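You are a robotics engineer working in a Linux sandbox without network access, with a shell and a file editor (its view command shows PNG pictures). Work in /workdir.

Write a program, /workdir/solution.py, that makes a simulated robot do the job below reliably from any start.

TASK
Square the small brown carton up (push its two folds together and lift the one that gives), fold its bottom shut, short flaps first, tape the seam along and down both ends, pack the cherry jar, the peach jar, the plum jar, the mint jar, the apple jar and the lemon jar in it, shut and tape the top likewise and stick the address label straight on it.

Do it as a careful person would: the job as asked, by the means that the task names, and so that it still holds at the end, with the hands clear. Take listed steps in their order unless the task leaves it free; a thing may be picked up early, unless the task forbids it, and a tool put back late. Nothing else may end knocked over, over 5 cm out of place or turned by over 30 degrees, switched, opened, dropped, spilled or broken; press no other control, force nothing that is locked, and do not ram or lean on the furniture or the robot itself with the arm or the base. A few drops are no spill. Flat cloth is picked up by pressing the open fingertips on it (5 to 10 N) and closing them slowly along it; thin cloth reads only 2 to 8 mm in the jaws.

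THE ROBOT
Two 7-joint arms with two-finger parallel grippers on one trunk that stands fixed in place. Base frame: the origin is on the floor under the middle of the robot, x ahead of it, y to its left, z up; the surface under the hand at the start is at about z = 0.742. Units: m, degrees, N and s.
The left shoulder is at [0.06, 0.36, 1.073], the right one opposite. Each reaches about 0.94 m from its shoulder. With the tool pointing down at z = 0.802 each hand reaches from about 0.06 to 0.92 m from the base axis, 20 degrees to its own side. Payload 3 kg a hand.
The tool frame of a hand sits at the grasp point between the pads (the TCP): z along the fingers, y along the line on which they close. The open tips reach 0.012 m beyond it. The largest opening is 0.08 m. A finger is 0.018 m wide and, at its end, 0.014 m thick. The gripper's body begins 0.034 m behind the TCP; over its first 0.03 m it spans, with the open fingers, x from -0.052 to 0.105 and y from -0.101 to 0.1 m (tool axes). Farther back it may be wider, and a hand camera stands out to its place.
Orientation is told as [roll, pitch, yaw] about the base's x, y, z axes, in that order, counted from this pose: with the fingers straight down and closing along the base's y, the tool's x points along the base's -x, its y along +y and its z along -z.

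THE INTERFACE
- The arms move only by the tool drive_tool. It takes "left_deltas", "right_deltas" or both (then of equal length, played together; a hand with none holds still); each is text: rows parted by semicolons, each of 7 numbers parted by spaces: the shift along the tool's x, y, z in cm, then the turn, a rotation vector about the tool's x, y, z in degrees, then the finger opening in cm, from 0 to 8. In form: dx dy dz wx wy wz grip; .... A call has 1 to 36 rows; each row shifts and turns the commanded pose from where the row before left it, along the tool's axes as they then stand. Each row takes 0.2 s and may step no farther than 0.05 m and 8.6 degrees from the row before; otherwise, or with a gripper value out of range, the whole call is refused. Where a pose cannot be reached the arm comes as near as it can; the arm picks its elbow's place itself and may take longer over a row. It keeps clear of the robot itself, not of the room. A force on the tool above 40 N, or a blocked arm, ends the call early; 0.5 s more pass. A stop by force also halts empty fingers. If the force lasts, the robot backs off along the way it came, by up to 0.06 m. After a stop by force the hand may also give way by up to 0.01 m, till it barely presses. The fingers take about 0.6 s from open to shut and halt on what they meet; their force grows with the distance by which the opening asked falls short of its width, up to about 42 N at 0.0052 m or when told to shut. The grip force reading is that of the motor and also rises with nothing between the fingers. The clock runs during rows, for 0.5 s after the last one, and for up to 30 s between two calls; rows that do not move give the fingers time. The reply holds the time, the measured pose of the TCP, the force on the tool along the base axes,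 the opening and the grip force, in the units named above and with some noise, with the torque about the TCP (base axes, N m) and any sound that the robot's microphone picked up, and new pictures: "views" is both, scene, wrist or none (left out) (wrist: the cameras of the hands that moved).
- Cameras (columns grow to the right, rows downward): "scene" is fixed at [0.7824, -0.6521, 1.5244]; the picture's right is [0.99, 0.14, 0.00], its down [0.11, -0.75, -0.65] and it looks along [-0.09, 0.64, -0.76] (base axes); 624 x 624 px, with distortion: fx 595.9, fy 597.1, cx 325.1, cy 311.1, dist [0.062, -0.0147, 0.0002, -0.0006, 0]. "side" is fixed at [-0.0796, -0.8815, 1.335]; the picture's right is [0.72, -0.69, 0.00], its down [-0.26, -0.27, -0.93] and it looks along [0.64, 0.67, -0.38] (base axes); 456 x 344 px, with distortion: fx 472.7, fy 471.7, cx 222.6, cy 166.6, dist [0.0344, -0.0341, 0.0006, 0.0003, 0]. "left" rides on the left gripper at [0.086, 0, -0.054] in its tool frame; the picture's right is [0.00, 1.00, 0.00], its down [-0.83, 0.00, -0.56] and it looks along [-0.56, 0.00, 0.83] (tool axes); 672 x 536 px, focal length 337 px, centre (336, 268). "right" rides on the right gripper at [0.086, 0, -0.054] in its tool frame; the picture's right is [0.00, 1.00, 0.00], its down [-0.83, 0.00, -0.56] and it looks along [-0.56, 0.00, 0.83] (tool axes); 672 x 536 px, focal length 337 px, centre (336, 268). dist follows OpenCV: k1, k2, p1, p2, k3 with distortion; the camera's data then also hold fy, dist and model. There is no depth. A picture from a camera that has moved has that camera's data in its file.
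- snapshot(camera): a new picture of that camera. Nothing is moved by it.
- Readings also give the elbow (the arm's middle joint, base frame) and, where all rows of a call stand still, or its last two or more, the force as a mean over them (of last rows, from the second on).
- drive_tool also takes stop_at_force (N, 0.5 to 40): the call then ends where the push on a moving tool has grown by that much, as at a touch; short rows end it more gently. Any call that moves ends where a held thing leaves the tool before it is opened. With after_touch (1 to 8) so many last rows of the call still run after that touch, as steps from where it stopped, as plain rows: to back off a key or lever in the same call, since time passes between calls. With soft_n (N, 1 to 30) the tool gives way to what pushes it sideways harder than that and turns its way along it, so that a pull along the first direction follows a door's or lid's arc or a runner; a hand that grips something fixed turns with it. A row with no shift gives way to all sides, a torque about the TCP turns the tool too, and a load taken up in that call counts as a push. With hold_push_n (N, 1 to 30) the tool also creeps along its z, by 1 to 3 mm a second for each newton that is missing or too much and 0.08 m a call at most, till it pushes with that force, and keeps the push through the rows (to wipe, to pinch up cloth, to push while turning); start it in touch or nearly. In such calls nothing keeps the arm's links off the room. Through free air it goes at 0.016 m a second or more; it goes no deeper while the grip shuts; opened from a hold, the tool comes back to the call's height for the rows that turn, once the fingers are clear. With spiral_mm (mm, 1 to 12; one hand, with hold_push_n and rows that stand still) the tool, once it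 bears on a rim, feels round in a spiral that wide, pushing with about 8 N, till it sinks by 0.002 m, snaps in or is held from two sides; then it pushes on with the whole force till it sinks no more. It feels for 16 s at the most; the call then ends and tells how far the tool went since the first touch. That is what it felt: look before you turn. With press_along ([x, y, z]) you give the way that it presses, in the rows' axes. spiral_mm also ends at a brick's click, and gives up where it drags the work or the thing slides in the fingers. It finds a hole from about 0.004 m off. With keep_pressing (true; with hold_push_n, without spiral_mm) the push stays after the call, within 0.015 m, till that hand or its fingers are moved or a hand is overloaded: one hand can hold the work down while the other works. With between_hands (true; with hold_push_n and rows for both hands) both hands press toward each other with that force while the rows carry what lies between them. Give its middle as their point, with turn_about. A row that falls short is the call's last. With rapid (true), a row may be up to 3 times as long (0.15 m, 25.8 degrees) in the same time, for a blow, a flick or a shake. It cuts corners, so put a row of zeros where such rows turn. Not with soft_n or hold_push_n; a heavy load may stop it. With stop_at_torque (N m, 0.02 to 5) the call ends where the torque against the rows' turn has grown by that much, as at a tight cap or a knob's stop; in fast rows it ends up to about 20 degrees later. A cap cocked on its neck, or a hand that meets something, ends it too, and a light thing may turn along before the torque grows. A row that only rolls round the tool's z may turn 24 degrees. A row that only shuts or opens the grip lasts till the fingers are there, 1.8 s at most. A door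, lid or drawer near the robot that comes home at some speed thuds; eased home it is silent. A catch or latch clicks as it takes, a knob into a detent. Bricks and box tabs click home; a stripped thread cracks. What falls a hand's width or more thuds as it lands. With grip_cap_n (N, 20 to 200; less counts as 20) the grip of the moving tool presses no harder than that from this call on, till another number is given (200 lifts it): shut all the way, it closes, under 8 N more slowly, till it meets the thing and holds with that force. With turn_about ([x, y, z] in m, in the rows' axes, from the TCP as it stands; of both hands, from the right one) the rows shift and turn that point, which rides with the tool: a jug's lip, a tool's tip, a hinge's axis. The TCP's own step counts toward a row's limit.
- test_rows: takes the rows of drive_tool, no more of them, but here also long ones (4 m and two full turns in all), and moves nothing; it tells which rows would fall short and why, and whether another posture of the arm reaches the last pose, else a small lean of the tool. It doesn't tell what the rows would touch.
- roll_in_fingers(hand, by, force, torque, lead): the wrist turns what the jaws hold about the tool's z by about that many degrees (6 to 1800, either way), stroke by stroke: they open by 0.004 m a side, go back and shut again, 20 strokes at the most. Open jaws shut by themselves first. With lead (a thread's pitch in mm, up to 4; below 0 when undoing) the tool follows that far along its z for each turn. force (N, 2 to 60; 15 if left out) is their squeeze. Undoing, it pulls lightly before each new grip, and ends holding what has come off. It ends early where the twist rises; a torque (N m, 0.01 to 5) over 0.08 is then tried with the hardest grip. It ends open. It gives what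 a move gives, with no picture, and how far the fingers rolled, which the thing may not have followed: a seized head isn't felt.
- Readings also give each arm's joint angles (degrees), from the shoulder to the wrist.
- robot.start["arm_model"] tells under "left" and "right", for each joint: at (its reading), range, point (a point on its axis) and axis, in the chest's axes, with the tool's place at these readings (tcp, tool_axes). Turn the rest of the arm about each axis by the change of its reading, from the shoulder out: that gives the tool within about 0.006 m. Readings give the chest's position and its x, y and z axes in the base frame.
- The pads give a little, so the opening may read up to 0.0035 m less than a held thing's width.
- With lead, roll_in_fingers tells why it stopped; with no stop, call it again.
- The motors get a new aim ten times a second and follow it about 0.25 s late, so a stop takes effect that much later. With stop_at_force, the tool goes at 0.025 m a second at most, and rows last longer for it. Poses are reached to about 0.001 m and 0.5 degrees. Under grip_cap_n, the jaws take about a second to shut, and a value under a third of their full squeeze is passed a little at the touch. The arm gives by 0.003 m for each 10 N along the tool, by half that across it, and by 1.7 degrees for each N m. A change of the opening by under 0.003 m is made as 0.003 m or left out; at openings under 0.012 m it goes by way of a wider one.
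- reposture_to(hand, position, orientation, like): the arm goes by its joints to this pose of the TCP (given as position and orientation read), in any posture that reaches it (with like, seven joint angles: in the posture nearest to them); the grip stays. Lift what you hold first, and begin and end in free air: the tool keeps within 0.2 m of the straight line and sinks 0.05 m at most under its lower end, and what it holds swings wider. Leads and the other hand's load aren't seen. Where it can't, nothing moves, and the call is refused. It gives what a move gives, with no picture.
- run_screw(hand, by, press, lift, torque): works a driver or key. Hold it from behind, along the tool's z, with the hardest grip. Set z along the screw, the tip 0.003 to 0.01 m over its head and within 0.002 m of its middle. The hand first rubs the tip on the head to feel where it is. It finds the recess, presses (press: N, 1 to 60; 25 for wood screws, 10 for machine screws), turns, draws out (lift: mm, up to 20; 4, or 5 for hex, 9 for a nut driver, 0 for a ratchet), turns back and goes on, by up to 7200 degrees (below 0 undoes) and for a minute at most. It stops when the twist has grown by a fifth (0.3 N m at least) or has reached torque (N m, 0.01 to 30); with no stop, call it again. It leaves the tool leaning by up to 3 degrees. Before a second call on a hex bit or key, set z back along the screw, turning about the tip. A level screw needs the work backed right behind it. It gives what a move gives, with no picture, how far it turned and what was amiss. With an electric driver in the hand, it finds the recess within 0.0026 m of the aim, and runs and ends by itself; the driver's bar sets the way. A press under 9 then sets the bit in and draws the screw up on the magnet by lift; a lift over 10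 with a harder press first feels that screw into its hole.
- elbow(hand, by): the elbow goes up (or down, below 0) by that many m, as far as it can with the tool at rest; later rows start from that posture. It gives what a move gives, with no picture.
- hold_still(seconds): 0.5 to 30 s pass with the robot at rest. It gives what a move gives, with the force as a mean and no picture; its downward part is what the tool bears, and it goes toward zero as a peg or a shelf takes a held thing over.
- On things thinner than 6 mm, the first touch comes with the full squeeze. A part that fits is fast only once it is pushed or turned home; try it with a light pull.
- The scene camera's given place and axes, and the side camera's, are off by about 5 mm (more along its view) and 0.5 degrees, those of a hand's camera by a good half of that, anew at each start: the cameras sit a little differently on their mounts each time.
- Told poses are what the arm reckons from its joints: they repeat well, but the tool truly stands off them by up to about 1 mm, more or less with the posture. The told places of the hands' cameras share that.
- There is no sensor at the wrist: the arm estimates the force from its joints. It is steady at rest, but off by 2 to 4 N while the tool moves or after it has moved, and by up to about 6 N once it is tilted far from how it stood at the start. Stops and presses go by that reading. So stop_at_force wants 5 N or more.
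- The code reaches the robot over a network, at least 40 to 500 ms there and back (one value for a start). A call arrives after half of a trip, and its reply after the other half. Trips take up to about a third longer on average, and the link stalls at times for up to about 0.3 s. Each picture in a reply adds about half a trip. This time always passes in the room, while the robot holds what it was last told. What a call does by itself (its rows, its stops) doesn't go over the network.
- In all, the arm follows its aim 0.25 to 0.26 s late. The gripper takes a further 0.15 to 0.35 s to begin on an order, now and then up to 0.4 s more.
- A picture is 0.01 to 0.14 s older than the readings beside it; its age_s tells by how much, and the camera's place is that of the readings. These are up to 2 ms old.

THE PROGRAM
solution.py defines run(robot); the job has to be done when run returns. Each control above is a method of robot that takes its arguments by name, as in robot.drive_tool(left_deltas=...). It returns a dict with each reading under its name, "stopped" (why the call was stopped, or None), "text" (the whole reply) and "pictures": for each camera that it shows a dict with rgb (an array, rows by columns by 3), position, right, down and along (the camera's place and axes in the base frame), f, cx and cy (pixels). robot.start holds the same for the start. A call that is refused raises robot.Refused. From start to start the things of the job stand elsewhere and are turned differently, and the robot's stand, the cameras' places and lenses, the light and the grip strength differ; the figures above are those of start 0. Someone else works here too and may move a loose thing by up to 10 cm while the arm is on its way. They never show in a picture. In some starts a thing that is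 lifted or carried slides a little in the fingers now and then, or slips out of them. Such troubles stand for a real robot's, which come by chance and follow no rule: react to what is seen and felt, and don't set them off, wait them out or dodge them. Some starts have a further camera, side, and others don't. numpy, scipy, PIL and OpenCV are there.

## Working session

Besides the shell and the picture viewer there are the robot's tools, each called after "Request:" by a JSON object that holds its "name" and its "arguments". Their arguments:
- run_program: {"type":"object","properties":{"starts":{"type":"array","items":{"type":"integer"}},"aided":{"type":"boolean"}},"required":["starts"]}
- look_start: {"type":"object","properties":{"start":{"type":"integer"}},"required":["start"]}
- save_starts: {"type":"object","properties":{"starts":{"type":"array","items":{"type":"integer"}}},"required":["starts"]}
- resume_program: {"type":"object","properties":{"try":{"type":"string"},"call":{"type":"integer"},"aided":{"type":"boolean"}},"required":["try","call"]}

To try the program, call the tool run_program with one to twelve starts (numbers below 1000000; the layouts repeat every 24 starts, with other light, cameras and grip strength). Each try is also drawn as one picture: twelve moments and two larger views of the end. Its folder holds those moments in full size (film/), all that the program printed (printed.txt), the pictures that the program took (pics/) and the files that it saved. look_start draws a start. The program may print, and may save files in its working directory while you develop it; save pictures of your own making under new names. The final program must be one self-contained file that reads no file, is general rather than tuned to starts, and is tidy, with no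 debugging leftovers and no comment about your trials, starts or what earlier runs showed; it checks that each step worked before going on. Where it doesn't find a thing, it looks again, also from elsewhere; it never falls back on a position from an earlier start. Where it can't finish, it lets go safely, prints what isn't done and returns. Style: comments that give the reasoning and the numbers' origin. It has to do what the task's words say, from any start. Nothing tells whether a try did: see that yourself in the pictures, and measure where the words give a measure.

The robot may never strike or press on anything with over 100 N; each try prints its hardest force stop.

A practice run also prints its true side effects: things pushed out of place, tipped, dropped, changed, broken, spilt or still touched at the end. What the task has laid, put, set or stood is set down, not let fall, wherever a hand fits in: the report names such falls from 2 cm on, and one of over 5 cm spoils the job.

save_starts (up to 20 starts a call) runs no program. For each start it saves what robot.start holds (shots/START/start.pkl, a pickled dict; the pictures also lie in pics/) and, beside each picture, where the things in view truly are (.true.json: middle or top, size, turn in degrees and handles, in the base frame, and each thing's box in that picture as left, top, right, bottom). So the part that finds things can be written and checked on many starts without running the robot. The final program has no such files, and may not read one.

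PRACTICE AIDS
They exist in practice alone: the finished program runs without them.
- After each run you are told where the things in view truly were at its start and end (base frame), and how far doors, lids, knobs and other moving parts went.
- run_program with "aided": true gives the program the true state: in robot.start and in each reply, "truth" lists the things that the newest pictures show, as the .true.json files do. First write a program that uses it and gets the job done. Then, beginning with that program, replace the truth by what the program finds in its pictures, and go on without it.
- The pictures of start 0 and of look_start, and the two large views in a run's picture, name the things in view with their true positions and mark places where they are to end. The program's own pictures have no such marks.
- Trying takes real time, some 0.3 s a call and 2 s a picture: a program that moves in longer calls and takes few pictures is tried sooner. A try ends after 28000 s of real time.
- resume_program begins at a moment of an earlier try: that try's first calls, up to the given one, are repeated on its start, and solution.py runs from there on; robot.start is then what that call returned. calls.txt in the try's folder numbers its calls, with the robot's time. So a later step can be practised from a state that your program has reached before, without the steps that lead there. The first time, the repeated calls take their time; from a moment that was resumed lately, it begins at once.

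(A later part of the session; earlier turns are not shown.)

```bash
cd /workdir && sed -n 266,420p src/f_job.py
```

```text
                 for y in np.arange(room.right + 0.04, room.wall - 0.1, 0.01) if side * (y - self.work.origin[1]) > 0]
        spots.sort(key=lambda spot: spot[0] + 0.4 * side * spot[1])
        spots = [spot for spot in spots if not self.in_the_way(spot, 0.012)]
        for space, final in [(0.022, True), (0.012, True)] + [(0.008, False)] * at_need:
            for spot in spots:
                if room.clearance(spot + circle(JAR_R, 12) - JAR_H * Z, [name]) > space:
                    grip = room.jar_grip(hand, name, spot, [height], [lean])
                    if grip and (not final or self.packable(hand, name, spot)):
                        return spot, grip[0]
        return None

    def swing_to(self, hand, place, yaw, lean, **options):
        """Moves an upright hand, turning it the way round that its last joint allows."""
        start = self.arms.aim[hand]
        goal = upright_grip(place, yaw, lean, start.grip)
        twist = yaw_of(hand, goal) - yaw_of(hand, start)
        halfway = Pose((start.place + goal.place) / 2, turn(Z, -twist / 2) @ goal.axes, start.grip)
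        self.arms.go(hand, *([halfway] if abs(twist) > 90 else []), goal, **options)

    def take_jar(self, hand, name, heights, leans):
        """Looks at the jar from close above, grips it and lifts it. Returns the grip's lean and height."""
        arms, room = self.arms, self.room
        arms.go(hand, arms.aim[hand].raised_to(TRANSIT).opened(JAR_OPEN))
        hover = 0.06
        for _ in range(8):
            lid = room.jars[name]
            grip = room.any_grip(hand, name, heights, leans)
            if not grip:
                raise Cramped(f"no way to grip the {name} jar")
            yaw, lean, height, way_out = grip
            self.swing_to(hand, vec(*lid[:2], TRANSIT) + way_out, yaw, lean)
            arms.go(hand, upright_grip(lid + hover * Z + way_out, yaw, lean, JAR_OPEN), step=0.03, wait=1)
            seen = room.notice_jars(arms.look(hand), lid[:2], 0.14, self.is_packed)
            moved = norm(room.jars[name] - lid) > 0.008
            if name in seen and hover < 0.1 and not moved:
                pose = upright_grip(room.jars[name] + height * Z, yaw, lean, JAR_OPEN)
                with suppress(Trouble):  # a finger that meets the lid stops the hand
                    arms.go(hand, pose.raised_to(lid[2] + 0.025) + way_out, pose + way_out, pose, step=0.012, wait=1)
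                    arms.set_grip(hand, 0, grip_cap_n=200)
                    if self.holds_jar(hand):
                        drawn = pose.opened(0) + 0.003 * Z
                        arms.go(hand, drawn, drawn + way_out, drawn + way_out + 0.017 * Z, step=0.01)
                    if self.holds_jar(hand):
                        return lean, height
                arms.set_grip(hand, JAR_OPEN)
                clear = pose + way_out
                arms.go(hand, clear.raised_to(arms.aim[hand].place[2]), clear + 0.05 * Z, step=0.012)
            hover = 0.06 if name in seen else min(hover + 0.08, 0.25)  # from higher up it sees more
            arms.go(hand, arms.aim[hand].raised_to(TRANSIT))
        raise Trouble(f"the {name} jar cannot be picked up")

    def holds_jar(self, hand):
        return abs(self.arms.opening(hand) - 2 * JAR_R) < 0.006

    def is_packed(self, place):
        return any(norm(self.box.local(place)[:2] - slot) < 0.025 for slot in self.packed)

    def set_aside(self, hand, name):
        self.set_down(hand, name, *self.take_jar(hand, name, *PARKING))

    def set_down(self, hand, name, lean, height):
        arms = self.arms
        found = self.free_spot(hand, name, lean, height, True)
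        if not found:
            raise Trouble(f"no room for the {name} jar")
        spot, yaw = found
        # The jar's foot passes over the feeder, or over the spread flaps.
        carry = (UPRIGHT + 0.03 if self.room.carton else LABEL_Z + 0.015) + JAR_H + height
        arms.go(hand, arms.aim[hand].raised_to(carry), step=0.03)
        self.swing_to(hand, vec(*spot[:2], carry), yaw, lean, step=0.03)
        pose = upright_grip(spot + height * Z, yaw, lean, 0)
        arms.go(hand, pose + 0.02 * Z, pose + 0.01 * Z, step=0.02)
        arms.creep(hand, pose)
        arms.set_grip(hand, JAR_OPEN)
        arms.go(hand, arms.aim[hand].raised_to(TRANSIT), step=0.025)
        self.room.jars[name] = spot

    # ------------------------------------------------------------ squaring up

    def square_up(self):
        """Pushes the folds together and lifts the right one, whose hinge lies higher, till the walls stand upright."""
        # The fingers' edges are set at the two hinges; a carton that stays flat is tried a little higher or lower.
        for left, right in ((0.0034, 0.0095), (0.0027, 0.0085), (0.0042, 0.0105), (0.0027, 0.0105)):
            for _ in range(3):
                self.clear_the_table()
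                self.look_at_lying([self.angle], 0.1 if self.angle < 5 else 6)
                if not any(map(self.in_the_way, self.room.jars.values())):
                    break
            risen = True
            with suppress(Trouble):  # after a stop by force the cameras tell how far it got
                risen = self.open_by_folds({"left": left, "right": right})
            apart = 0.02 * self.flat.left
            self.arms.both(lambda hand: [self.arms.aim[hand] + SIDE[hand] * apart + 0.005 * Z], step=0.006)
            if risen:
                self.look_at_lying(range(4, 45, 8), 4)
                if self.angle > 18:
                    return
        raise Trouble("the carton stays flat")

    def open_by_folds(self, heights):
        arms, flat = self.arms, self.flat

        def follow(angles, push, **options):
            poses = [squeeze_poses(flat, angle, push(angle), heights) for angle in angles]
            arms.both(lambda hand: [pose[hand] for pose in poses], wait=1, **options)

        beside = squeeze_poses(flat, 2, -0.015, heights)
        arms.both(lambda hand: [beside[hand].raised_to(0.9), beside[hand] + 0.015 * Z], step=0.03)
        follow([2], lambda angle: -0.015, step=0.004)
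        follow([2], lambda angle: 0.012, step=0.004)  # about 22 N

        def push(angle):
            return np.interp(angle, [8, 20, 40], [0.012, 0.006, 0.002])

        follow(range(4, 35, 2), push, step=0.01)
        # If the walls have risen, the folds are now 0.345 m apart; a carton that lifts like a plank keeps its 0.36.
        span = norm(arms.reading("left").world(vec(-0.009, 0, TIP)) - arms.reading("right").world(vec(0, -0.04, TIP)))
        opened = span < 0.351
        if opened:
            follow([*range(36, 50, 2), *range(50, 58), *range(58, 93, 2)], push, step=0.01)  # at 54 it meets the lump
            follow([92], lambda angle: -0.012, step=0.003)  # the hook gets off the wall's top before it sinks
            follow(range(89, 19, -3), lambda angle: -0.012, step=0.02)
        else:
            follow(range(32, 1, -3), push, step=0.01)
        return opened

    def stand_bottom_up(self):
        """Stands the carton on its top flaps and opens it past square, since its creases spring back by 48 degrees."""
        arms, flat = self.arms, self.flat
        self.withdraw("right")
        # The upper wall's bottom flap is pinched in line with the carton's balance point.
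        offset = -HALF_W * cos(self.angle)
        crease = flat.at(-WALL_H / 2, FOLD - HALF_L + offset, 0.0055 + 2 * HALF_W * sin(self.angle))

        def carrying(place, dip, grip=0):
            return Pose(place, flat.down(-90, PINCH_TWIST, dip - 90), grip)

        # The hand dips by 25 degrees to keep its body off the table. The carton gives way by 6 mm as the flap bends up.
        pinch = carrying(crease + (PINCH - 0.006) * (Z * sin(20) - flat.along * cos(20)), 25, 8)
        ready = pinch - 0.05 * flat.along
        arms.repose("left", carrying(ready.place + 0.14 * Z, 90))
        arms.go("left", carrying(ready.place + 0.1 * Z, 50, 8), ready + 0.03 * Z, ready)
        arms.go("left", pinch, step=0.015, wait=1)
        self.pinch_flap("left")

        def hanging(dip):
            """The carton is above the jars by the time that it swings out of the place where it lay."""
            free = np.interp(dip, [25, 64], [0.015, JAR_H + 0.012])
            hangs = (PINCH + WALL_H + FLAP) * sin(dip) + 0.09 * cos(dip)
            return carrying(vec(*pinch.place[:2], TABLE + free + hangs), dip)

        box = Frame(*self.work.pose, BOTTOM_UP)
        angle = 39  # it was opened to 88, and off its side its weight no longer holds it shut
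        stand = shear_pose(box, "left", angle, offset, 0)
        arms.go("left", *map(hanging, range(25, 91, 13)), stand + (JAR_H + 0.016) * Z, stand + 0.02 * Z,
```

```bash
cd /workdir && cat src/d_room.py src/e_poses.py; cat src/a_base.py
```

```text
# ---------------------------------------------------------------- what stands where

TRANSIT = TABLE + 0.19  # the TCP's height on its way: above the upright carton's open flaps
JAR_OPEN = 6.4          # 9 mm to spare on each side of a jar
PARK_GRIP = -0.008      # the TCP over the lid when a jar is set aside,
PACK_GRIP = 0.004       # and when it is packed: the hand's body must stay above the carton's rim
PARKING = (PARK_GRIP, PACK_GRIP), sorted(range(-44, 45, 4), key=abs)  # the heights and leans open to the former
TWISTS = np.arange(-105, 196, 7.5)  # the hand's yaws against its arm that the last joint allows


def outside(points, frame, *ranges):
    """The distance of points from a rectangle (ranges of a and n) or a box (also of h) in a frame."""
    local = frame.local(points)[..., :len(ranges)]
    low, high = np.transpose(ranges)
    return norm(np.maximum(0, np.maximum(low - local, local - high)))


def upright_grip(place, yaw, lean, grip):
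    """Leaning about the line on which the fingers close keeps the pads upright on a jar."""
    return Pose(place, turn(Z, yaw) @ down(pitch=-lean), grip)


class Room:
    """The things on the table as last seen, and the room that they leave for the hands."""

    def __init__(self):
        self.jars = {}      # the middles of the lids, for the jars that are yet to be packed
        self.gun = self.label = self.leaflet = None
        self.carton = None  # while it stands open, with its long flaps spread
        self.front = self.right = self.wall = None

    def roofs(self):
        """What a jar can stand under: the label's free end and the spread flaps, whose last 15 mm give way."""
        roofs = [(self.label, (-LABEL_L / 2, 0), (-LABEL_W / 2, LABEL_W / 2), 0.001)]
        return roofs + [(self.carton, (-HALF_L, HALF_L), (-0.14, 0.14), 0.01)] * bool(self.carton)

    def clearance(self, points, but=(), floor=-1.0):
        """The least distance from points to all that stands there. Roofs count as solid down to floor below them."""
        blocks = [(self.gun, (-0.06, 0.06), (-0.012, 0.012), (-1, 0.018)),
                  (self.gun, (0.06, 0.25), (-0.05, 0.08), (-1, 0.028)),
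                  (self.label, (-0.033, 0.086), (-0.06, 0.06), (-1, 0))]  # its feeder
        blocks += [(self.carton, (-0.11, 0.11), (-0.08, 0.08), (-1, FLAP))] * bool(self.carton)
        blocks += [(*roof, (floor, top)) for *roof, top in self.roofs()]
        a, n, h = self.leaflet.local(points).T
        ahead = np.maximum(LEAFLET_SLOPE * h - a, 0) / np.hypot(1, LEAFLET_SLOPE)
        gaps = [self.wall - points[:, 1], np.hypot(ahead, np.maximum(abs(n) - LEAFLET_HALF, 0))]
        gaps += [outside(points, *block) for block in blocks]
        gaps += [np.hypot(np.maximum(norm((points - lid)[:, :2]) - JAR_R, 0), np.maximum(points[:, 2] - lid[2], 0))
                 for name, lid in self.jars.items() if name not in but]
        return np.min(gaps)

    def room_for(self, pose, but=(), floor=-1.0):
        return self.clearance(pose.world(np.vstack(hand_parts(pose.grip))), but, floor)

    def in_carton(self, place):
        return bool(self.carton) and outside(place, self.carton, (-HALF_L, HALF_L), (-HALF_W, HALF_W)) == 0

    def room_on_way(self, name, lid, pose, way_out):
        """For a hand that comes down way_out from a jar, slides in round it, and leaves with it by the same way."""
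        if any(outside(lid + way_out, *roof) < JAR_R + 0.002 for *roof, _ in self.roofs()):
            return 0.0
        gaps = [self.room_for(pose + way_out, [name])]
        for share in (0, 1 / 3, 2 / 3) if way_out.any() else ():
            jar = lid + circle(JAR_R, 12) + (share + 1 / 3) * way_out - 0.01 * Z
            gaps += [self.room_for(pose + share * way_out, [name], -0.012), self.clearance(jar, [name], -0.012)]
        return min(gaps)

    def jar_grip(self, hand, name, lid, heights, leans, slide=0.0, twists=TWISTS):
        """The handiest way to stand round a jar, as (yaw, lean, height, way out), or None."""
        if self.in_carton(lid):  # it slipped in there: the hand fits in as it does for packing
            a, n, _ = self.carton.local(lid)
            yaw = self.carton.heading + (-50 if abs(a) < 0.02 else 0 if a > 0 else 180)
            return (yaw, leans[0], PACK_GRIP + CARD, 0 * Z) if abs(a) < 0.058 and abs(n) < 0.035 else None
        best, best_score = None, -np.inf
        for height, lean, twist in product(heights, leans, twists):
            # Beyond 12 mm more room is of no use; then the least twist and lean and the deepest grip win.
            cost = 2e-5 * abs(twist) + 1e-4 * abs(lean) + 0.2 * height
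            if 0.012 - cost < best_score:
                continue
            yaw = bearing(hand, lid) - SIDE[hand] * twist
            pose, way_out = upright_grip(lid + height * Z, yaw, lean, JAR_OPEN), slide * turn(Z, yaw) @ X
            # Close to the robot a hand that leans would line up with its forearm, where the wrist is singular.
            singular = norm((pose.world(-0.21 * Z) - SHOULDER[hand])[:2]) < 0.45 + 0.004 * abs(lean)
            spare = min(spare_reach(hand, each) for each in (pose, pose + way_out, pose.raised_to(TRANSIT) + way_out))
            if spare > 0.007 and not singular:
                free = min(self.room_on_way(name, lid, pose, way_out), spare / 2, 0.012)
                if free > 0.003 and free - cost > best_score:
                    best, best_score = (yaw, lean, height, way_out), free - cost
        return best

    def any_grip(self, hand, name, heights, leans):
        """From under a roof a jar is drawn out level."""
        grips = (self.jar_grip(hand, name, self.jars[name], heights, leans, slide)
                 for slide in (0, 0.02, -0.02, 0.04, -0.04, 0.06, -0.06))
        return next(filter(None, grips), None)

    def notice_jars(self, views, middle, reach, ignore=lambda place: False):
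        """Takes the jars' places from new pictures, also of those that were moved. Returns the names seen."""
        seen, strays = {}, []
        for group in gather_lids(views, middle, reach):
            place = lid_place(group)
            known = [name for name, lid in self.jars.items() if norm(lid - place) < 0.015]
            if known:
                seen[known[0]] = place
            elif not ignore(place):
                strays.append(group)
        missing = [name for name in self.jars if name not in seen]
        for name, group in name_jars(strays, missing, self.jars).items():
            if norm(lid_place(group) - self.jars[name]) < 0.13:  # things are moved by 0.1 m at most
                seen[name] = lid_place(group)
        self.jars.update(seen)
        return list(seen)


# ---------------------------------------------------------------- the hands on the carton
# A standing carton's frame has a along the seam, away from the robot, and h = 0 at the long flaps' creases.

BOTTOM_UP = TABLE + FLAP + WALL_H + 0.0005  # it stands on its open top flaps
UPRIGHT = TABLE + WALL_H + 0.0025           # it stands on its shut bottom
PINCH = 0.058                               # a flap is pinched this far from its crease
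PINCH_TWIST = 15                            # this slant in the flap's plane keeps the wrist off its singularity


def squeeze_poses(flat, angle, push, heights):
    """Both hands at the folds of the lying carton when it is open by angle, each aimed push into it.

    The left fingers, shut, block the left fold with the edge of their tips. The right hand hooks the
    right fold with one finger and lifts it round the lower end of the right wall.
    """
    # The rising left wall passes under the lump on the left hand, which then backs off and serves as its stop.
    back = max(0, 0.04 - 0.055 * cos(angle) / sin(angle))
    # The hook stays a little below the fold, so that it cannot slip over it.
    lift = 0.15 * (sin(angle) - sin(2)) - np.interp(angle, [20, 60, 90], [0, 0.004, 0.006])
    inward = 0.15 * (1 - cos(angle)) - np.interp(angle, [10, 90], [0, 0.003])
    blocker = flat.down(-90, np.interp(angle, [10, 30], [-4, 0]))  # once upright, its camera clears the tape gun
    return {"left": point_at(flat.at(0, FOLD + back - push, heights["left"]), vec(-0.009, 0, TIP), blocker, 0),
            "right": point_at(flat.at(0, inward + push - FOLD, heights["right"] + lift), vec(0, -0.04, TIP),
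                              flat.down(0, 15), 8)}


def shear_pose(box, hand, angle, offset, lean, reach=PINCH):
    """A hand on the long flap of a standing carton whose corners stand at angle, offset along that flap.

    The flap is bent outward by lean, or the two hands would not get past each other.
    """
    side = SIDE[hand]
    crease = box.at(side * HALF_W * cos(angle) + offset, side * HALF_W * sin(angle))
    return Pose(crease + reach * Z, box.down(pitch=PINCH_TWIST), 0).turned(turn(box.along, -side * lean), crease)


def flap_way(outward, angle):
    """Along a flap from its crease, and out of its outer face. At 0 it is upright, at 90 shut."""
    return Z * cos(angle) - outward * sin(angle), outward * cos(angle) + Z * sin(angle)


def on_flap(crease, outward, angle, distance, axes, grip, face=1):
    along, normal = flap_way(outward, angle)
    return touching(crease + along * distance + face * normal * CARD / 2, face * normal, axes, grip)


def splay_pose(box, hand, angle):
    """Shut fingers on the inner face of a long flap."""
    side = SIDE[hand]
    axes = box.down(-90 * side, -side * np.interp(angle, [-40, 10], [0, 15]))
    return on_flap(box.at(0, side * HALF_W), side * box.left, angle, 0.06, axes, 0, face=-1)


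def crease_pose(box, skew, hand, angle):
    """Shut fingers on the outer face of a short flap: the left hand on the far one, the right on the near one."""
    side = SIDE[hand]
    # Off the middle the pushes would skew the carton, so the hands make room for each other by leaning apart.
    if hand == "left":
        axes = box.down(-180, np.interp(angle, [0, 80], [-18, -8]), np.interp(angle, [0, 70], [0, 17]))
    else:
        axes = box.down(0, np.interp(angle, [0, 80], [10, 8]), np.interp(angle, [0, 70], [-10, -15]))
    crease = box.at(side * HALF_L, 0, -0.0035)  # a card lower than the long flaps' creases
    distance = np.interp(angle, [-20, 20, 100], [0.063, 0.055, 0.047])
    return on_flap(crease, side * turn(Z, -skew) @ box.along, angle, distance, axes, 0)


def fold_pose(box, hand, angle):
    """Open fingers on the outer face of a long flap. A flap that is spread far rides on their sides."""
    side, left = SIDE[hand], hand == "left"
    lean = np.interp(angle, [-88, -65, 0, 80], [20, 30, 30, 40 if left else 42])  # less at first: the camera is low
    outward, steep = side * box.left, max(angle, -lean)
    crease = box.at(-0.025 if left else 0.035, side * HALF_W)
    crease = crease + FLAP * (flap_way(outward, angle)[0] - flap_way(outward, steep)[0])
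    axes = box.down(-90 * side, -side * lean)
    return on_flap(crease, outward, steep, np.interp(angle, [-30, 20], [0.062, 0.042 if left else 0.05]), axes, 8)


def rim_pose(box, a, n, lean):
    """Open fingers on the carton's top, leaning outward. Their pads grip only up to a lean of 12 degrees."""
    side = np.sign(n)
    return touching(box.at(a, n, CARD / 2), Z, box.down(-90 * side, -lean * side), 8)


def clamp_pose(hand, middle, heading, roll, push):
    """A level hand whose open fingertips press flat on a long wall, where their pads grip."""
    side, axes = SIDE[hand], turn(Z, heading) @ turn(Y, roll)
    place = middle + axes @ Y * side * (HALF_W + CARD / 2 + TIP - push)
    return Pose(place, axes @ np.column_stack([-Z, side * X, -side * Y]), 4)


TAIL = 0.053     # the tape runs a little over half way down each end, as the leaflet shows
GUN_HANDLE = 0.022
# The gun is gripped at the front of its handle, 5 cm behind its balance point. A weak grip would let its nose
# sink; so the hand goes deep and leans back till the lump on its body lies on the handle and props it.
GUN_GRIP, GUN_LEAN = vec(0.05, 0, -0.011), turn(Y, 17)
OVER_HANDLE = (0.01, 0.065), (-0.101, 0.101)  # there the hand's body comes lower than a jar's lid


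class GunHold:
    """How the gun sits in the left fingers."""

    def __init__(self, rim=None):
        self.rim = rim    # where the hand's camera saw its hub's rim when it was gripped
        self.askew = 0.0  # the hand is turned by this much on the handle, in the gun's plane
        self.slid = 0.0   # the gun has slid out by this much toward its nose

    @property
    def axes(self):
        """The tool's, in the gun's frame."""
        return turn(Z, self.askew) @ down(180) @ GUN_LEAN

    @property
    def roller(self):
        """Its place in the tool's axes."""
        return (GUN_ROLLER - GUN_GRIP + self.slid * X) @ self.axes

    def pose(self, box, a, h, pitch, n=0.0):
        """The hand with the roller at a place. At pitch 90 the gun points down, at more back to the robot."""
        pitch = max(pitch, 74 - self.askew)  # the wrist turns no farther
        nose = box.along * cos(pitch) - Z * sin(pitch)
        gun = np.column_stack([nose, np.cross(box.left, nose), box.left])
        return point_at(box.at(a, n, h), self.roller, gun @ self.axes, 0)


def gun_pose(gun):
    """The left hand on the gun where it lies."""
    return Pose(gun.at(*GUN_GRIP), gun.axes @ GunHold().axes, 0)


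LABEL_BITE = 0.015  # how far the fingertips reach over the label's end
LABEL_N = -0.034    # it goes on the right top flap, beside the seam, as the leaflet shows


def label_pose(tip, heading, slant, grip):
    """The right hand, 37 degrees from level and closing up and down, with its fingertips at a place.

    slant turns the fingers to the right in the plane in which they pinch.
    """
    return point_at(tip, TIP * Z, turn(Z, heading) @ down(90, 0, 37 - 90) @ turn(Y, slant), grip)
"""Squares up a flat carton, tapes it, packs six jars in it, shuts it and labels it.

Units are metres and degrees, finger openings in moves are in cm. All is found with the two hand
cameras; contact is felt as lag, the distance by which a compliant arm stays behind its aim.
"""
import warnings
from contextlib import suppress
from functools import partial
from itertools import product

import cv2
import numpy as np
from scipy.optimize import least_squares, linear_sum_assignment
from scipy.spatial.transform import Rotation

warnings.filterwarnings("ignore")  # gimbal lock of level hands, means over hidden pixels

X, Y, Z = np.eye(3)
HANDS = ("left", "right")
SIDE = {"left": 1, "right": -1}
TABLE = 0.742  # height of the work surface, from the robot's description
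TIP = 0.012    # the fingertips reach this far beyond the TCP

# Sizes of the things, as they measure in the pictures.
HALF_L, HALF_W = 0.107, 0.0765  # from the carton's middle to the middle of its walls
WALL_H, FLAP, CARD = 0.09, 0.076, 0.003
JAR_R, JAR_H = 0.023, 0.056
LID_RING = 0.0146               # radius of the coloured ring on a lid
LABEL_L, LABEL_W = 0.114, 0.076
LABEL_Z = TABLE + 0.075         # the label lies on top of its feeder


class Trouble(Exception):
    """A step did not work."""


class Slipped(Trouble):
    """A held thing left the fingers."""


class Jolted(Trouble):
    """The force on a hand stopped the arms."""


class Cramped(Trouble):
    """There is no room for the hand round a jar."""


def other(hand):
    return HANDS[hand == "left"]


def vec(*values):
    return np.array(values, float)


def sin(angle):
    return np.sin(np.radians(angle))


def cos(angle):
    return np.cos(np.radians(angle))


def norm(v):
    return np.linalg.norm(v, axis=-1)


def turn(axis, angle):
    return Rotation.from_rotvec(np.asarray(axis, float) / norm(axis) * np.radians(angle)).as_matrix()


DOWN = np.diag([-1.0, 1.0, -1.0])  # the tool's axes at orientation [0, 0, 0]


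def down(yaw=0.0, roll=0.0, pitch=0.0):
    """Fingers down and turned by yaw, then leant about the base's x (roll) and y (pitch)."""
    return turn(Y, pitch) @ turn(X, roll) @ turn(Z, yaw) @ DOWN


def box_corners(xs, ys, zs):
    return np.array([(x, y, z) for x in xs for y in ys for z in zs], float)


class Frame:
    """A level frame: a runs along the heading, n to its left, h up."""

    def __init__(self, x, y, heading, z):
        self.origin, self.heading = vec(x, y, z), heading
        self.axes = turn(Z, heading)
        self.along, self.left = self.axes[:, 0], self.axes[:, 1]

    def at(self, a, n, h=0.0):
        return self.origin + self.axes @ vec(a, n, h)

    def world(self, points):
        return self.origin + points @ self.axes.T

    def local(self, points):
        return (points - self.origin) @ self.axes

    def down(self, yaw=0.0, roll=0.0, pitch=0.0):
        return self.axes @ down(yaw, roll, pitch)

    @property
    def pose(self):
        return vec(*self.origin[:2], self.heading)
```

```bash
cd /workdir && sed -n 259,267p src/f_job.py; cat src/c_arms.py; grep -n "def find_fallen_jar" -A42 src/b_see.py
```

```text
    def free_spot(self, hand, name, lean, height, at_need):
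        """The free place nearest the table's front on the hand's side and the yaw to set a jar down there, or None.

        At need it may be one from which the jar has to be moved once more before it is packed.
        """
        room, side = self.room, SIDE[hand]
        spots = [vec(x, y, TABLE + JAR_H) for x in np.arange(room.front + 0.045, 0.82, 0.01)
                 for y in np.arange(room.right + 0.04, room.wall - 0.1, 0.01) if side * (y - self.work.origin[1]) > 0]
        spots.sort(key=lambda spot: spot[0] + 0.4 * side * spot[1])


# ---------------------------------------------------------------- moving

SHOULDER = {"left": vec(0.06, 0.36, 1.073), "right": vec(0.06, -0.36, 1.073)}
CREEP = 0.002  # a row's step onto something stiff: a touch at 3 cm/s already jolts the arm with 40 N


class Pose:
    """Where a hand is to be: the TCP's place, the tool's axes and the finger opening."""

    def __init__(self, place, axes, grip):
        self.place, self.axes, self.grip = np.array(place, float), axes, grip

    def __add__(self, shift):
        return Pose(self.place + shift, self.axes, self.grip)

    def __sub__(self, shift):
        return self + -shift

    def opened(self, grip):
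        return Pose(self.place, self.axes, grip)

    def raised_to(self, z):
        return self + Z * max(z - self.place[2], 0)

    def turned(self, rotation, pivot):
        return Pose(pivot + rotation @ (self.place - pivot), rotation @ self.axes, self.grip)

    def world(self, points):
        return self.place + points @ self.axes.T


def point_at(place, point, axes, grip):
    """The pose that brings a point which rides with the tool to a place."""
    return Pose(place - axes @ point, axes, grip)


def touching(place, normal, axes, grip):
    """The pose in which the fingertips' nearest corners just touch a plane at a place."""
    half = grip / 200
    corners = box_corners((-0.009, 0.009), (-half - 0.014, -half, half, half + 0.014), (TIP,)) @ axes.T
    heights = corners @ normal
    nearest = np.average(corners, 0, np.exp((heights.min() - heights) / 0.002))
    return Pose(place - nearest - normal * (heights.min() - nearest @ normal), axes, grip)


def hand_parts(grip):
    """The hand as convex parts in tool axes, from the robot's description and its pictures."""
    xs, half = (-0.009, 0.009), grip / 200
    finger = np.vstack([box_corners(xs, (half, half + 0.014), (TIP, 0)),
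                        box_corners(xs, (half, half + 0.013, half + 0.026), (-0.02, -0.034))])
    boxes = [((-0.031, 0.031), (-0.05, 0.05), (-0.1, -0.034)), ((-0.022, 0.022), (-0.101, 0.101), (-0.1, -0.034)),
             ((-0.052, -0.028), (-0.016, 0.016), (-0.077, -0.04)),   # a lump opposite the camera
             ((0.079, 0.105), (-0.013, 0.013), (-0.075, -0.049)),    # the camera
             ((0.03, 0.08), (-0.01, 0.01), (-0.085, -0.07)),         # its bracket
             ((-0.045, 0.045), (-0.045, 0.045), (-0.25, -0.1))]      # the wrist
    return [finger, finger * (1, -1, 1)] + [
        box_corners(*(np.linspace(low, high, int((high - low) / 0.02) + 2) for low, high in box)) for box in boxes]


def spare_reach(hand, pose):
    """By the arm's model the wrist lies 0.21 m behind the TCP and 0.088 m aside, up to 0.719 m from the shoulder."""
    way = (pose.world(-0.21 * Z) - SHOULDER[hand]) @ pose.axes
    return 0.719 - np.hypot(way[2], norm(way[:2]) - 0.088)


def bearing(hand, place):
    away = place - SHOULDER[hand]
    return np.degrees(np.arctan2(away[1], away[0]))


def yaw_of(hand, pose):
    """The yaw of a hand that points about down, within the turn that its last joint allows (-209 to 119)."""
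    yaw, middle = np.degrees(np.arctan2(-pose.axes[0, 1], pose.axes[1, 1])), bearing(hand, pose.place) - 45 * SIDE[hand]
    return middle + (yaw - middle + 180) % 360 - 180


class Arms:
    """Drives the hands through poses. Rows chain from the aim, not from the reading, so a push is kept up."""

    def __init__(self, robot):
        self.robot, self.reply = robot, robot.start
        self.aim = {hand: self.reading(hand) for hand in HANDS}
        self.mounts = {hand: np.zeros(6) for hand in HANDS}
        self.sounds = ""

    def reading(self, hand):
        axes = Rotation.from_euler("xyz", self.reply[hand + "_orientation"], degrees=True).as_matrix() @ DOWN
        return Pose(self.reply[hand + "_position"], axes, min(100 * self.opening(hand), 8))

    def opening(self, hand):
        return max(self.reply[hand + "_opening"], 0)

    def lag(self, hand, point=np.zeros(3)):
        """How far a point of the tool stays from its aim: about 0.5 mm for each newton."""
        return self.reading(hand).world(point) - self.aim[hand].world(point)

    def note(self, reply, hands, expected_stop=False):
        self.reply = reply
        self.sounds += " ".join(line for line in reply["text"].split("\n") if "heard" in line)
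        failed = reply["stopped"] or next((line for line in reply["text"].split("\n") if "short by" in line), None)
        for hand in HANDS if reply["stopped"] else hands if failed else ():  # a stop also drops the other hand's aim
            self.aim[hand] = self.reading(hand).opened(self.aim[hand].grip)
        if failed and not (expected_stop and reply["stopped"]):
            raise (Slipped if "left the tool" in failed else Jolted if "force" in failed else Trouble)(failed)

    def go(self, hand, *poses, **options):
        self.together({hand: poses}, **options)

    def both(self, poses_of, **options):
        self.together({hand: poses_of(hand) for hand in HANDS}, **options)

    def together(self, ways, step=0.04, swing=8.0, wait=0, **options):
        """Straight from pose to pose, at most step and swing a row, then wait rows at rest."""
        stops = {hand: [self.aim[hand]] for hand in ways}
        for goals in zip(*ways.values()):
            legs = [(hand, stops[hand][-1], goal) for hand, goal in zip(ways, goals)]
            turns = [Rotation.from_matrix(start.axes.T @ goal.axes) for _, start, goal in legs]
            count = max(1, *(norm(goal.place - start.place) / step for _, start, goal in legs),
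                        *(np.degrees(rotation.magnitude()) / swing for rotation in turns))
            for share in np.linspace(0, 1, int(np.ceil(count - 1e-6)) + 1)[1:]:
                for (hand, start, goal), rotation in zip(legs, turns):
                    axes = start.axes @ Rotation.from_rotvec(rotation.as_rotvec() * share).as_matrix()
                    stops[hand].append(Pose(start.place + (goal.place - start.place) * share, axes, goal.grip))
        stops = {hand: poses + poses[-1:] * wait for hand, poses in stops.items()}
        for first in range(0, len(next(iter(stops.values()))) - 1, 36):
            rows = {}
            for hand, poses in stops.items():
                part = poses[first:first + 37]
                rows[hand + "_deltas"] = "; ".join(map(self.row, part, part[1:]))
                self.aim[hand] = part[-1]
            self.note(self.robot.drive_tool(**rows, **options), ways, "stop_at_force" in options)
            if self.reply["stopped"]:
                break

    @staticmethod
    def row(start, goal):
        rotation = Rotation.from_matrix(start.axes.T @ goal.axes).as_rotvec(degrees=True)
        shift = 100 * (goal.place - start.place) @ start.axes
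        return " ".join(f"{value:.4f}" for value in (*shift, *rotation, goal.grip))

    def shift(self, hand, by, **options):
        self.go(hand, self.aim[hand] + by, **options)

    def creep(self, hand, *poses, **options):
        """Slowly onto something stiff. If the touch stops the arms even so, both take up their aims once more."""
        holding = self.aim[other(hand)]
        try:
            self.go(hand, *poses, step=CREEP, wait=2, **options)
        except Jolted:
            self.go(other(hand), holding, step=CREEP)
            self.go(hand, *poses, step=CREEP / 2, wait=2, **options)

    def press(self, hand, direction, lag, point=np.zeros(3)):
        """Moves on till a point of the tool lags by that much. Returns the way to the touch and the aim's whole way."""
        free, width, gone, behind, touches = self.lag(hand, point), self.opening(hand), 0, 0, []
        while behind < lag - 0.0004 and len(touches) < 4:  # what gives way to four pushes would only slide off
            if gone > 0.03:
                raise Trouble("nothing is felt where the carton should be")
            gone += lag - behind
            self.creep(hand, self.aim[hand] + direction * (lag - behind))
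            behind = (free - self.lag(hand, point)) @ direction
            if self.aim[hand].grip == 0 and self.opening(hand) > width + 0.0002:
                behind = lag  # what the fingers hold begins to turn in them and so takes no more
            touches += [gone - behind] * int(behind > 0.0018)  # less may be the joints' friction
        return touches[0], gone

    def set_grip(self, hand, grip, **options):
        self.creep(hand, self.aim[hand].opened(grip), **options)

    def repose(self, hand, pose, like=None):
        """Through free air by the joints, into the posture nearest to like; else elbow up."""
        if like is None:
            heading = -SIDE[hand] * bearing(hand, pose.place)
            like = (heading, 15, 0, 115, 0, 52, heading + SIDE[hand] * yaw_of(hand, pose))
        orientation = Rotation.from_matrix(pose.axes @ DOWN).as_euler("xyz", degrees=True)
        self.note(self.robot.reposture_to(hand=hand, position=pose.place.tolist(), orientation=orientation.tolist(),
                                          like=[float(angle) for angle in like]), [hand])
        self.aim[hand] = pose.opened(self.aim[hand].grip)

    def view(self, hand, picture):
        """A picture with both hands and the other forearm blanked out."""
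        margin, hiding = box_corners(*[(-0.004, 0.004)] * 3), []
        for each in HANDS:
            pose = self.reading(each)
            parts = hand_parts(pose.grip)[:5 if each == hand else None]  # the rest lies behind its own camera
            hiding += [pose.world((part[:, None] + margin).reshape(-1, 3)) for part in parts]
            if each != hand:
                joints = (pose.world(-0.21 * Z), self.reply[each + "_elbow"])
                hiding.append(np.vstack([joint + box_corners(*[(-0.07, 0.07)] * 3) for joint in joints]))
        return View(hand, picture, hiding, self.mounts[hand])

    def picture(self, hand):
        return self.robot.snapshot(camera=hand)["pictures"][hand]

    def look(self, *hands):
        return [self.view(hand, self.picture(hand)) for hand in hands]
224:def find_fallen_jar(views, name, middle, reach):
225-    """A jar on its side shows a pale neck between its jam and its golden lid. Returns its Frame, lid ahead, or None."""
226-    # Four bands over its upper half, each at a distance from its middle and with a radius: foot, shoulder, neck, lid.
227-    bands = np.array([(a, r * sin(angle), r * cos(angle)) for angle in range(-75, 76, 25)
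228-                      for a, r in ((-0.022, JAR_R), (0.008, JAR_R), (0.0145, 0.0205), (0.022, JAR_R))])
229-    jam = 1 - 0.93 * np.divide(JAR_TINTS[name], max(JAR_TINTS[name]))  # the ring's colour, but deeper
230-    hues = np.array([jam / jam.max(), jam / jam.max(), (1, 1, 1), (1, 0.8, 0.35)])
231-    z = TABLE + JAR_R + 0.005  # it lies on the table or on the flat carton
232-    middles, headings = level_grid(middle[:2], reach, z, 0.003).reshape(-1, 3), range(0, 360, 10)
233-    scores = np.zeros((len(headings), len(middles)))
234-    for (index, heading), view in product(enumerate(headings), views):
235-        rgb = view.colours(middles[:, None] + bands @ turn(Z, heading).T).reshape(len(middles), -1, 4, 3) + 4
236-        rgb /= rgb.max(-1, keepdims=True)
237-        _, shoulder, neck, lid = rgb.min(-1).mean(1).T
238-        paler = np.maximum(neck - np.maximum(shoulder, lid), 0)
239-        scores[index] += np.nan_to_num(paler * np.exp(-norm(rgb - hues).mean(1).sum(1))) / len(views)
240-    index, best = np.unravel_index(scores.argmax(), scores.shape)
241-    return Frame(*middles[best, :2], headings[index], z) if scores.max() > 0.055 else None  # a jar gives 0.1 to 0.3
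242-
243-
244-def fit_mounts(groups):
245-    """How each hand camera truly sits: a lid must come out at the same place from every side."""
246-    spread = np.repeat([0.002, 0.25], 3)  # the told mounts are off by about 3 mm and 0.3 degrees in all
247-
248-    def cost(values):
249-        mounts = dict(zip(HANDS, values.reshape(2, 6) * spread))
250-        misses = []
251-        for group in groups:
252-            for view, _, _ in group:
253-                view.remount(mounts[view.hand])
254-            place = lid_place(group)
255-            misses += [(view.pixels(place) - pixel) / 0.5 for view, pixel, _ in group]
256-        return np.concatenate([values, *misses])
257-
258-    values = least_squares(cost, np.zeros(12), loss="soft_l1", f_scale=2.0).x
259-    return dict(zip(HANDS, values.reshape(2, 6) * spread))
260-
261-
262-# The flat carton's frame has its origin midway between the folds, with the bottom flaps toward -a.
263-FOLD = 0.18                            # from there to each fold
264-FLAT_DEPTH = WALL_H / 2 + FLAP + 0.0005  # and to the long flaps' edges
265-
266-
```

```bash
cd /workdir && sed -n '/CASE lemon/,/CASE mint/p' runs/087_start104/log.txt | cut -c1-170 | head -50; cat fake.py | head -80
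```

```text
== CASE lemon
31 withdraw:961  |l 0.675,0.316,1.012 lag 0.1,-0.4,0.0 F -1,-1,0 g80.0/0 q-1,15,6,108,-2,57,-85 
32 withdraw:963 RP |l 0.520,0.372,1.071 lag -0.1,0.7,0.5 F -1,-1,0 g80.0/0 q-4,-15,2,135,1,60,-2 
33 take_jar:1218  |r 0.520,-0.360,1.070 lag 0.1,-0.1,-0.1 F 0,1,-1 g64.0/0 q-0,-15,0,135,0,60,-0 
34 swing_to:1213  |r 0.819,-0.214,0.932 lag 0.3,0.7,0.0 F -0,1,-2 g64.0/0 q7,52,7,60,-6,68,-35 
35 take_jar:1227  |r 0.819,-0.215,0.857 lag 0.0,-0.4,-1.0 F 0,3,-1 g64.0/0 q7,57,7,63,-6,61,-35 
  JARS app 0.5,2.1 lem 0.7,1.6
37 take_jar:1233  |r 0.820,-0.214,0.790 lag -0.1,-0.2,0.1 F 0,2,0 g64.0/0 q7,64,6,60,-7,57,-35 
38 take_jar:1234  |r 0.820,-0.214,0.790 lag 0.0,-0.3,0.1 F 0,2,0 g45.6/20 q7,64,6,60,-7,57,-35 
39 take_jar:1237  |r 0.819,-0.214,0.809 lag -0.6,-0.4,-0.6 F -0,2,-3 g45.6/20 q7,61,6,61,-7,58,-35 
40 carry:1134  |r 0.820,-0.213,0.931 lag -0.2,-0.1,-1.0 F 1,2,-3 g45.6/20 q7,52,7,61,-6,68,-35 
41 swing_to:1213  |r 0.802,-0.208,0.932 lag -0.0,0.1,0.2 F -0,2,-2 g45.6/20 q19,48,-11,68,9,65,75 
42 carry:1134  |r 0.802,-0.209,0.810 lag -0.1,-0.9,-0.3 F -2,4,-0 g45.6/20 q43,67,-35,70,-22,54,108 
43 carry:1134  |r 0.802,-0.209,0.810 lag -0.1,-0.9,-0.1 F -2,4,1 g79.5/0 q43,67,-35,70,-22,54,108 
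44 look_below:1148  |r 0.802,-0.208,0.982 lag -0.1,0.0,0.4 F -1,4,1 g79.6/0 q47,51,-38,74,-24,62,100 
45 look_below:1150 RP |r 0.750,-0.208,1.013 lag -0.5,0.0,0.8 F -0,2,-2 g79.6/0 q15,31,-3,83,2,66,11 
  JARS app 1.0,0.3
47 look_below:1150 RP |r 0.750,-0.208,1.012 lag -0.1,-0.3,-0.1 F 1,2,0 g79.6/0 q10,31,2,83,-2,66,-77 
  JARS min 1.1,0.6 app 0.5,1.0
49 look_below:1150 RP |r 0.750,-0.208,1.012 lag -0.2,0.2,0.0 F -1,2,-1 g79.6/0 q15,31,-3,83,2,66,32 
  JARS app 1.0,0.5
51 look_below:1150 RP |r 0.750,-0.208,1.012 lag 0.2,-0.6,0.1 F -0,2,-1 g79.6/0 q10,31,3,83,-2,66,-47 
  JARS app 0.4,1.2
  FALLEN lemon [  0.812   -0.1949 110.    ] [0.813, -0.196, 0.765] 90
53 swing_to:1213  |r 0.808,-0.188,0.898 lag -0.8,-0.1,-0.4 F -1,3,-1 g79.6/0 q36,55,-30,68,5,60,85 
  FALLEN lemon [ 0.806  -0.1979 10.    ] [0.813, -0.196, 0.765] 90
55 stand_up:1182  |r 0.814,-0.197,0.780 lag -0.0,-0.2,0.2 F 0,3,0 g69.6/0 q33,67,-28,63,7,52,87 
56 stand_up:1183  |r 0.814,-0.196,0.770 lag -0.3,0.1,0.0 F -1,3,0 g69.6/0 q33,68,-27,63,7,52,87 
57 stand_up:1184  |r 0.814,-0.196,0.770 lag -0.2,0.1,0.0 F -1,3,0 g46.1/20 q33,68,-27,63,7,52,87 
58 set_down:1264  |r 0.814,-0.196,0.873 lag -0.1,0.4,-0.3 F 1,2,-2 g46.1/20 q35,58,-29,67,5,58,85 
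59 swing_to:1213  |r 0.590,-0.387,0.873 lag -0.6,-0.3,-0.5 F -1,2,-3 g46.1/20 q12,43,-13,88,-7,98,-18 
60 set_down:1267  |r 0.592,-0.386,0.793 lag 1.1,-0.0,-0.2 F -0,2,-2 g46.1/20 q11,51,-11,85,-6,92,-17 
61 set_down:1268  |r 0.592,-0.387,0.783 lag 0.7,-0.2,-0.3 F 0,2,-2 g46.1/20 q11,52,-11,85,-6,91,-17 
62 set_down:1269  |r 0.592,-0.387,0.783 lag 0.7,-0.2,-0.3 F 1,2,-1 g64.1/0 q11,52,-11,85,-6,91,-17 
63 set_down:1270  |r 0.591,-0.386,0.932 lag 0.2,0.2,-0.3 F -1,2,-2 g64.1/0 q12,38,-12,87,-8,104,-18 
64 look_below:1148  |r 0.591,-0.387,0.982 lag 0.4,-0.3,0.1 F 1,2,-3 g80.0/0 q13,34,-12,84,-9,109,-20 
65 look_below:1150 RP |r 0.591,-0.387,1.012 lag -0.4,-0.2,0.1 F 0,2,-0 g80.0/0 q-0,1,-2,126,0,52,-3 
  JARS app 0.1,0.4 min 1.1,0.1 lem 1.2,0.3
DONE lemon [ 0.6012 -0.3847  0.798 ] [0.6, -0.385, 0.77] 0
== CASE mint
"""offline kinematic run of the whole job on a surveyed layout. fake.py [-v] layouts..."""
import sys,os,glob,pickle,numpy as np
import sim
G={'__name__':'sol'}
exec(compile(''.join(open(f).read() for f in sorted(glob.glob('/workdir/src/*.py'))),'sol','exec'),G)
globals().update({k:v for k,v in G.items() if k[0]!='_'})
def unpack(o):
    if isinstance(o,tuple) and o and isinstance(o[0],str): return {"F":Frame,"P":Pose}[o[0]](*o[1:])
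    if isinstance(o,dict): return {k:unpack(v) for k,v in o.items()}
    return o
def stack():
    f=sys._getframe(); out=[]
    while f:
        if isinstance(f.f_locals.get('self'),Job) and f.f_code.co_name[0]!='<': out.append(f)
        f=f.f_back
    return out
class F2(sim.Fake):
    Refused=KeyError
    def measure(s,m):
        st=stack(); names=[f.f_code.co_name for f in st]; s.extra=sim.GUN if s.job.hold else None
        super().measure(m); room=s.job.room
        but=[f.f_locals['name'] for f in st if 'name' in f.f_locals]
        for h in s.A:
            L,p,R,_=sim.links(s.A[h],s.q[h]); H=np.vstack(hand_parts(s.g[h]*100)[2 if 'tape' in names or 'take_label' in names else 0:])@R.T+p
            low=L[L[:,2]-L[:,3]<1.0]
            cc,room.carton=room.carton,None; e=min([room.clearance(H,but)]+[room.clearance(l[None,:3],but)-l[3] for l in low]); room.carton=cc
            m[h[0]+'env']=min(m.get(h[0]+'env',9),e)
    def say(s,m,tag):
        f=stack()[0]; lim=dict(arms=.008,wall=.01,lim=.005,q4=.035,q6=.002,z=.008,env=.003)
        bad=['%s %d'%(k,v*1000) for k,v in m.items() if (k in lim and v<lim[k]) or (k not in lim and k[0] in tag[:2] and v<lim[k[1:]])]
        if bad or 'FAIL' in tag or s.verbose:
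            print('  %s:%d'%(f.f_code.co_name,f.f_lineno),tag,*(bad if not s.verbose else ['%s %d'%(k,v*1000) for k,v in m.items() if k in('arms','wall','lenv','renv')]+['!']*bool(bad)+bad),*[h[0]+str(np.round(s.q[h]).astype(int).tolist()).replace(' ','') for h in s.A if h[0] in tag[:2]])
def go(i,verbose=False,steps=range(1,12)):
    ck=unpack(pickle.load(open(f'/workdir/v/lay{i}.pkl','rb')))
    r=F2(wall=ck['room']['wall'],q={'left':[5,8,0,112,0,50,-85],'right':[15,8,0,112,0,50,-75]}); r.verbose=verbose
    job=r.job=Job(r); job.__dict__.update(ck['job']); job.room.__dict__.update(ck['room']); job.choose_work_place()
    A=job.arms
    A.look=lambda *h,**k:list(h); A.picture=lambda h:h; job.holds_jar=lambda h:True
    job.room.notice_jars=lambda *a,**k:list(job.room.jars)
    def fl(views,angles,spread): job.angle=angles[0] if len(angles)==1 else 28; return True
    job.find_lying=fl; job.find_box=lambda v,f,*a,**k:list(f)
    G['locate']=lambda views,shape,feat,z,near,r,s,extra=(),*a,**k:(Frame(*near,z),list(extra),1.0); G['gather_lids']=lambda *a:[0]*6; G['lid_place']=lambda g:job.box.origin; G['hub_rim']=lambda *v:np.zeros(3); G['tape_contrast']=lambda *v:np.ones(3)
    def opening(h):
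        n=stack()[0].f_code.co_name if stack() else ''
        return {'pinch_flap':0.0034,'grip_gun':0.022}.get(n,r.g[h])
    A.opening=opening
    note=A.note
    def note2(*a,**k): note(*a,**k); A.sounds='rip snap'
    A.note=note2; A.lag=lambda *a:np.zeros(3)
    def press(hand,d,lag,point=None):
        t=0.012 if d@job.box.along>0.5 else 0.006
        A.shift(hand,d*(t+lag)); return t,t+lag
    A.press=press
    pass
    print('LAYOUT',i,'work',job.work.pose.round(3),'flat',job.flat.pose.round(3),'wall %.3f'%job.room.wall,'gun',job.room.gun.pose.round(3),'label',job.room.label.pose.round(3))
    tj=job.take_jar
    def tj2(h,n,*a):
        o=tj(h,n,*a)
        if abs(o[0])>5: print('   grip',n,o,'yaw %.0f'%yaw_of(h,A.aim[h]),'free %.4f'%job.room.room_for((A.aim[h]-0.02*Z).opened(6.4),[n]))
        return o
    job.take_jar=tj2
    j0=dict(job.room.jars)
    for k,(name,step) in enumerate(job.steps()):
        if k==0 or k>max(steps): continue
        r.verbose=verbose and k in steps
        try: step()
        except Trouble as e: print('  TROUBLE',name,e); break
        if k==1: print('   parked',*['%s %.2f,%.2f>%.2f,%.2f'%(n[:2],*j0[n][:2],*p[:2]) for n,p in job.room.jars.items() if norm(p-j0[n])>0.001])
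    return job
if __name__=='__main__':
    a=sys.argv[1:]; v='-v' in a; st=range(1,12)
    for x in a:
        if x.startswith('s'): st=eval('['+x[1:]+']')
    for i in a:
        if i.isdigit(): go(int(i),v,st)
```

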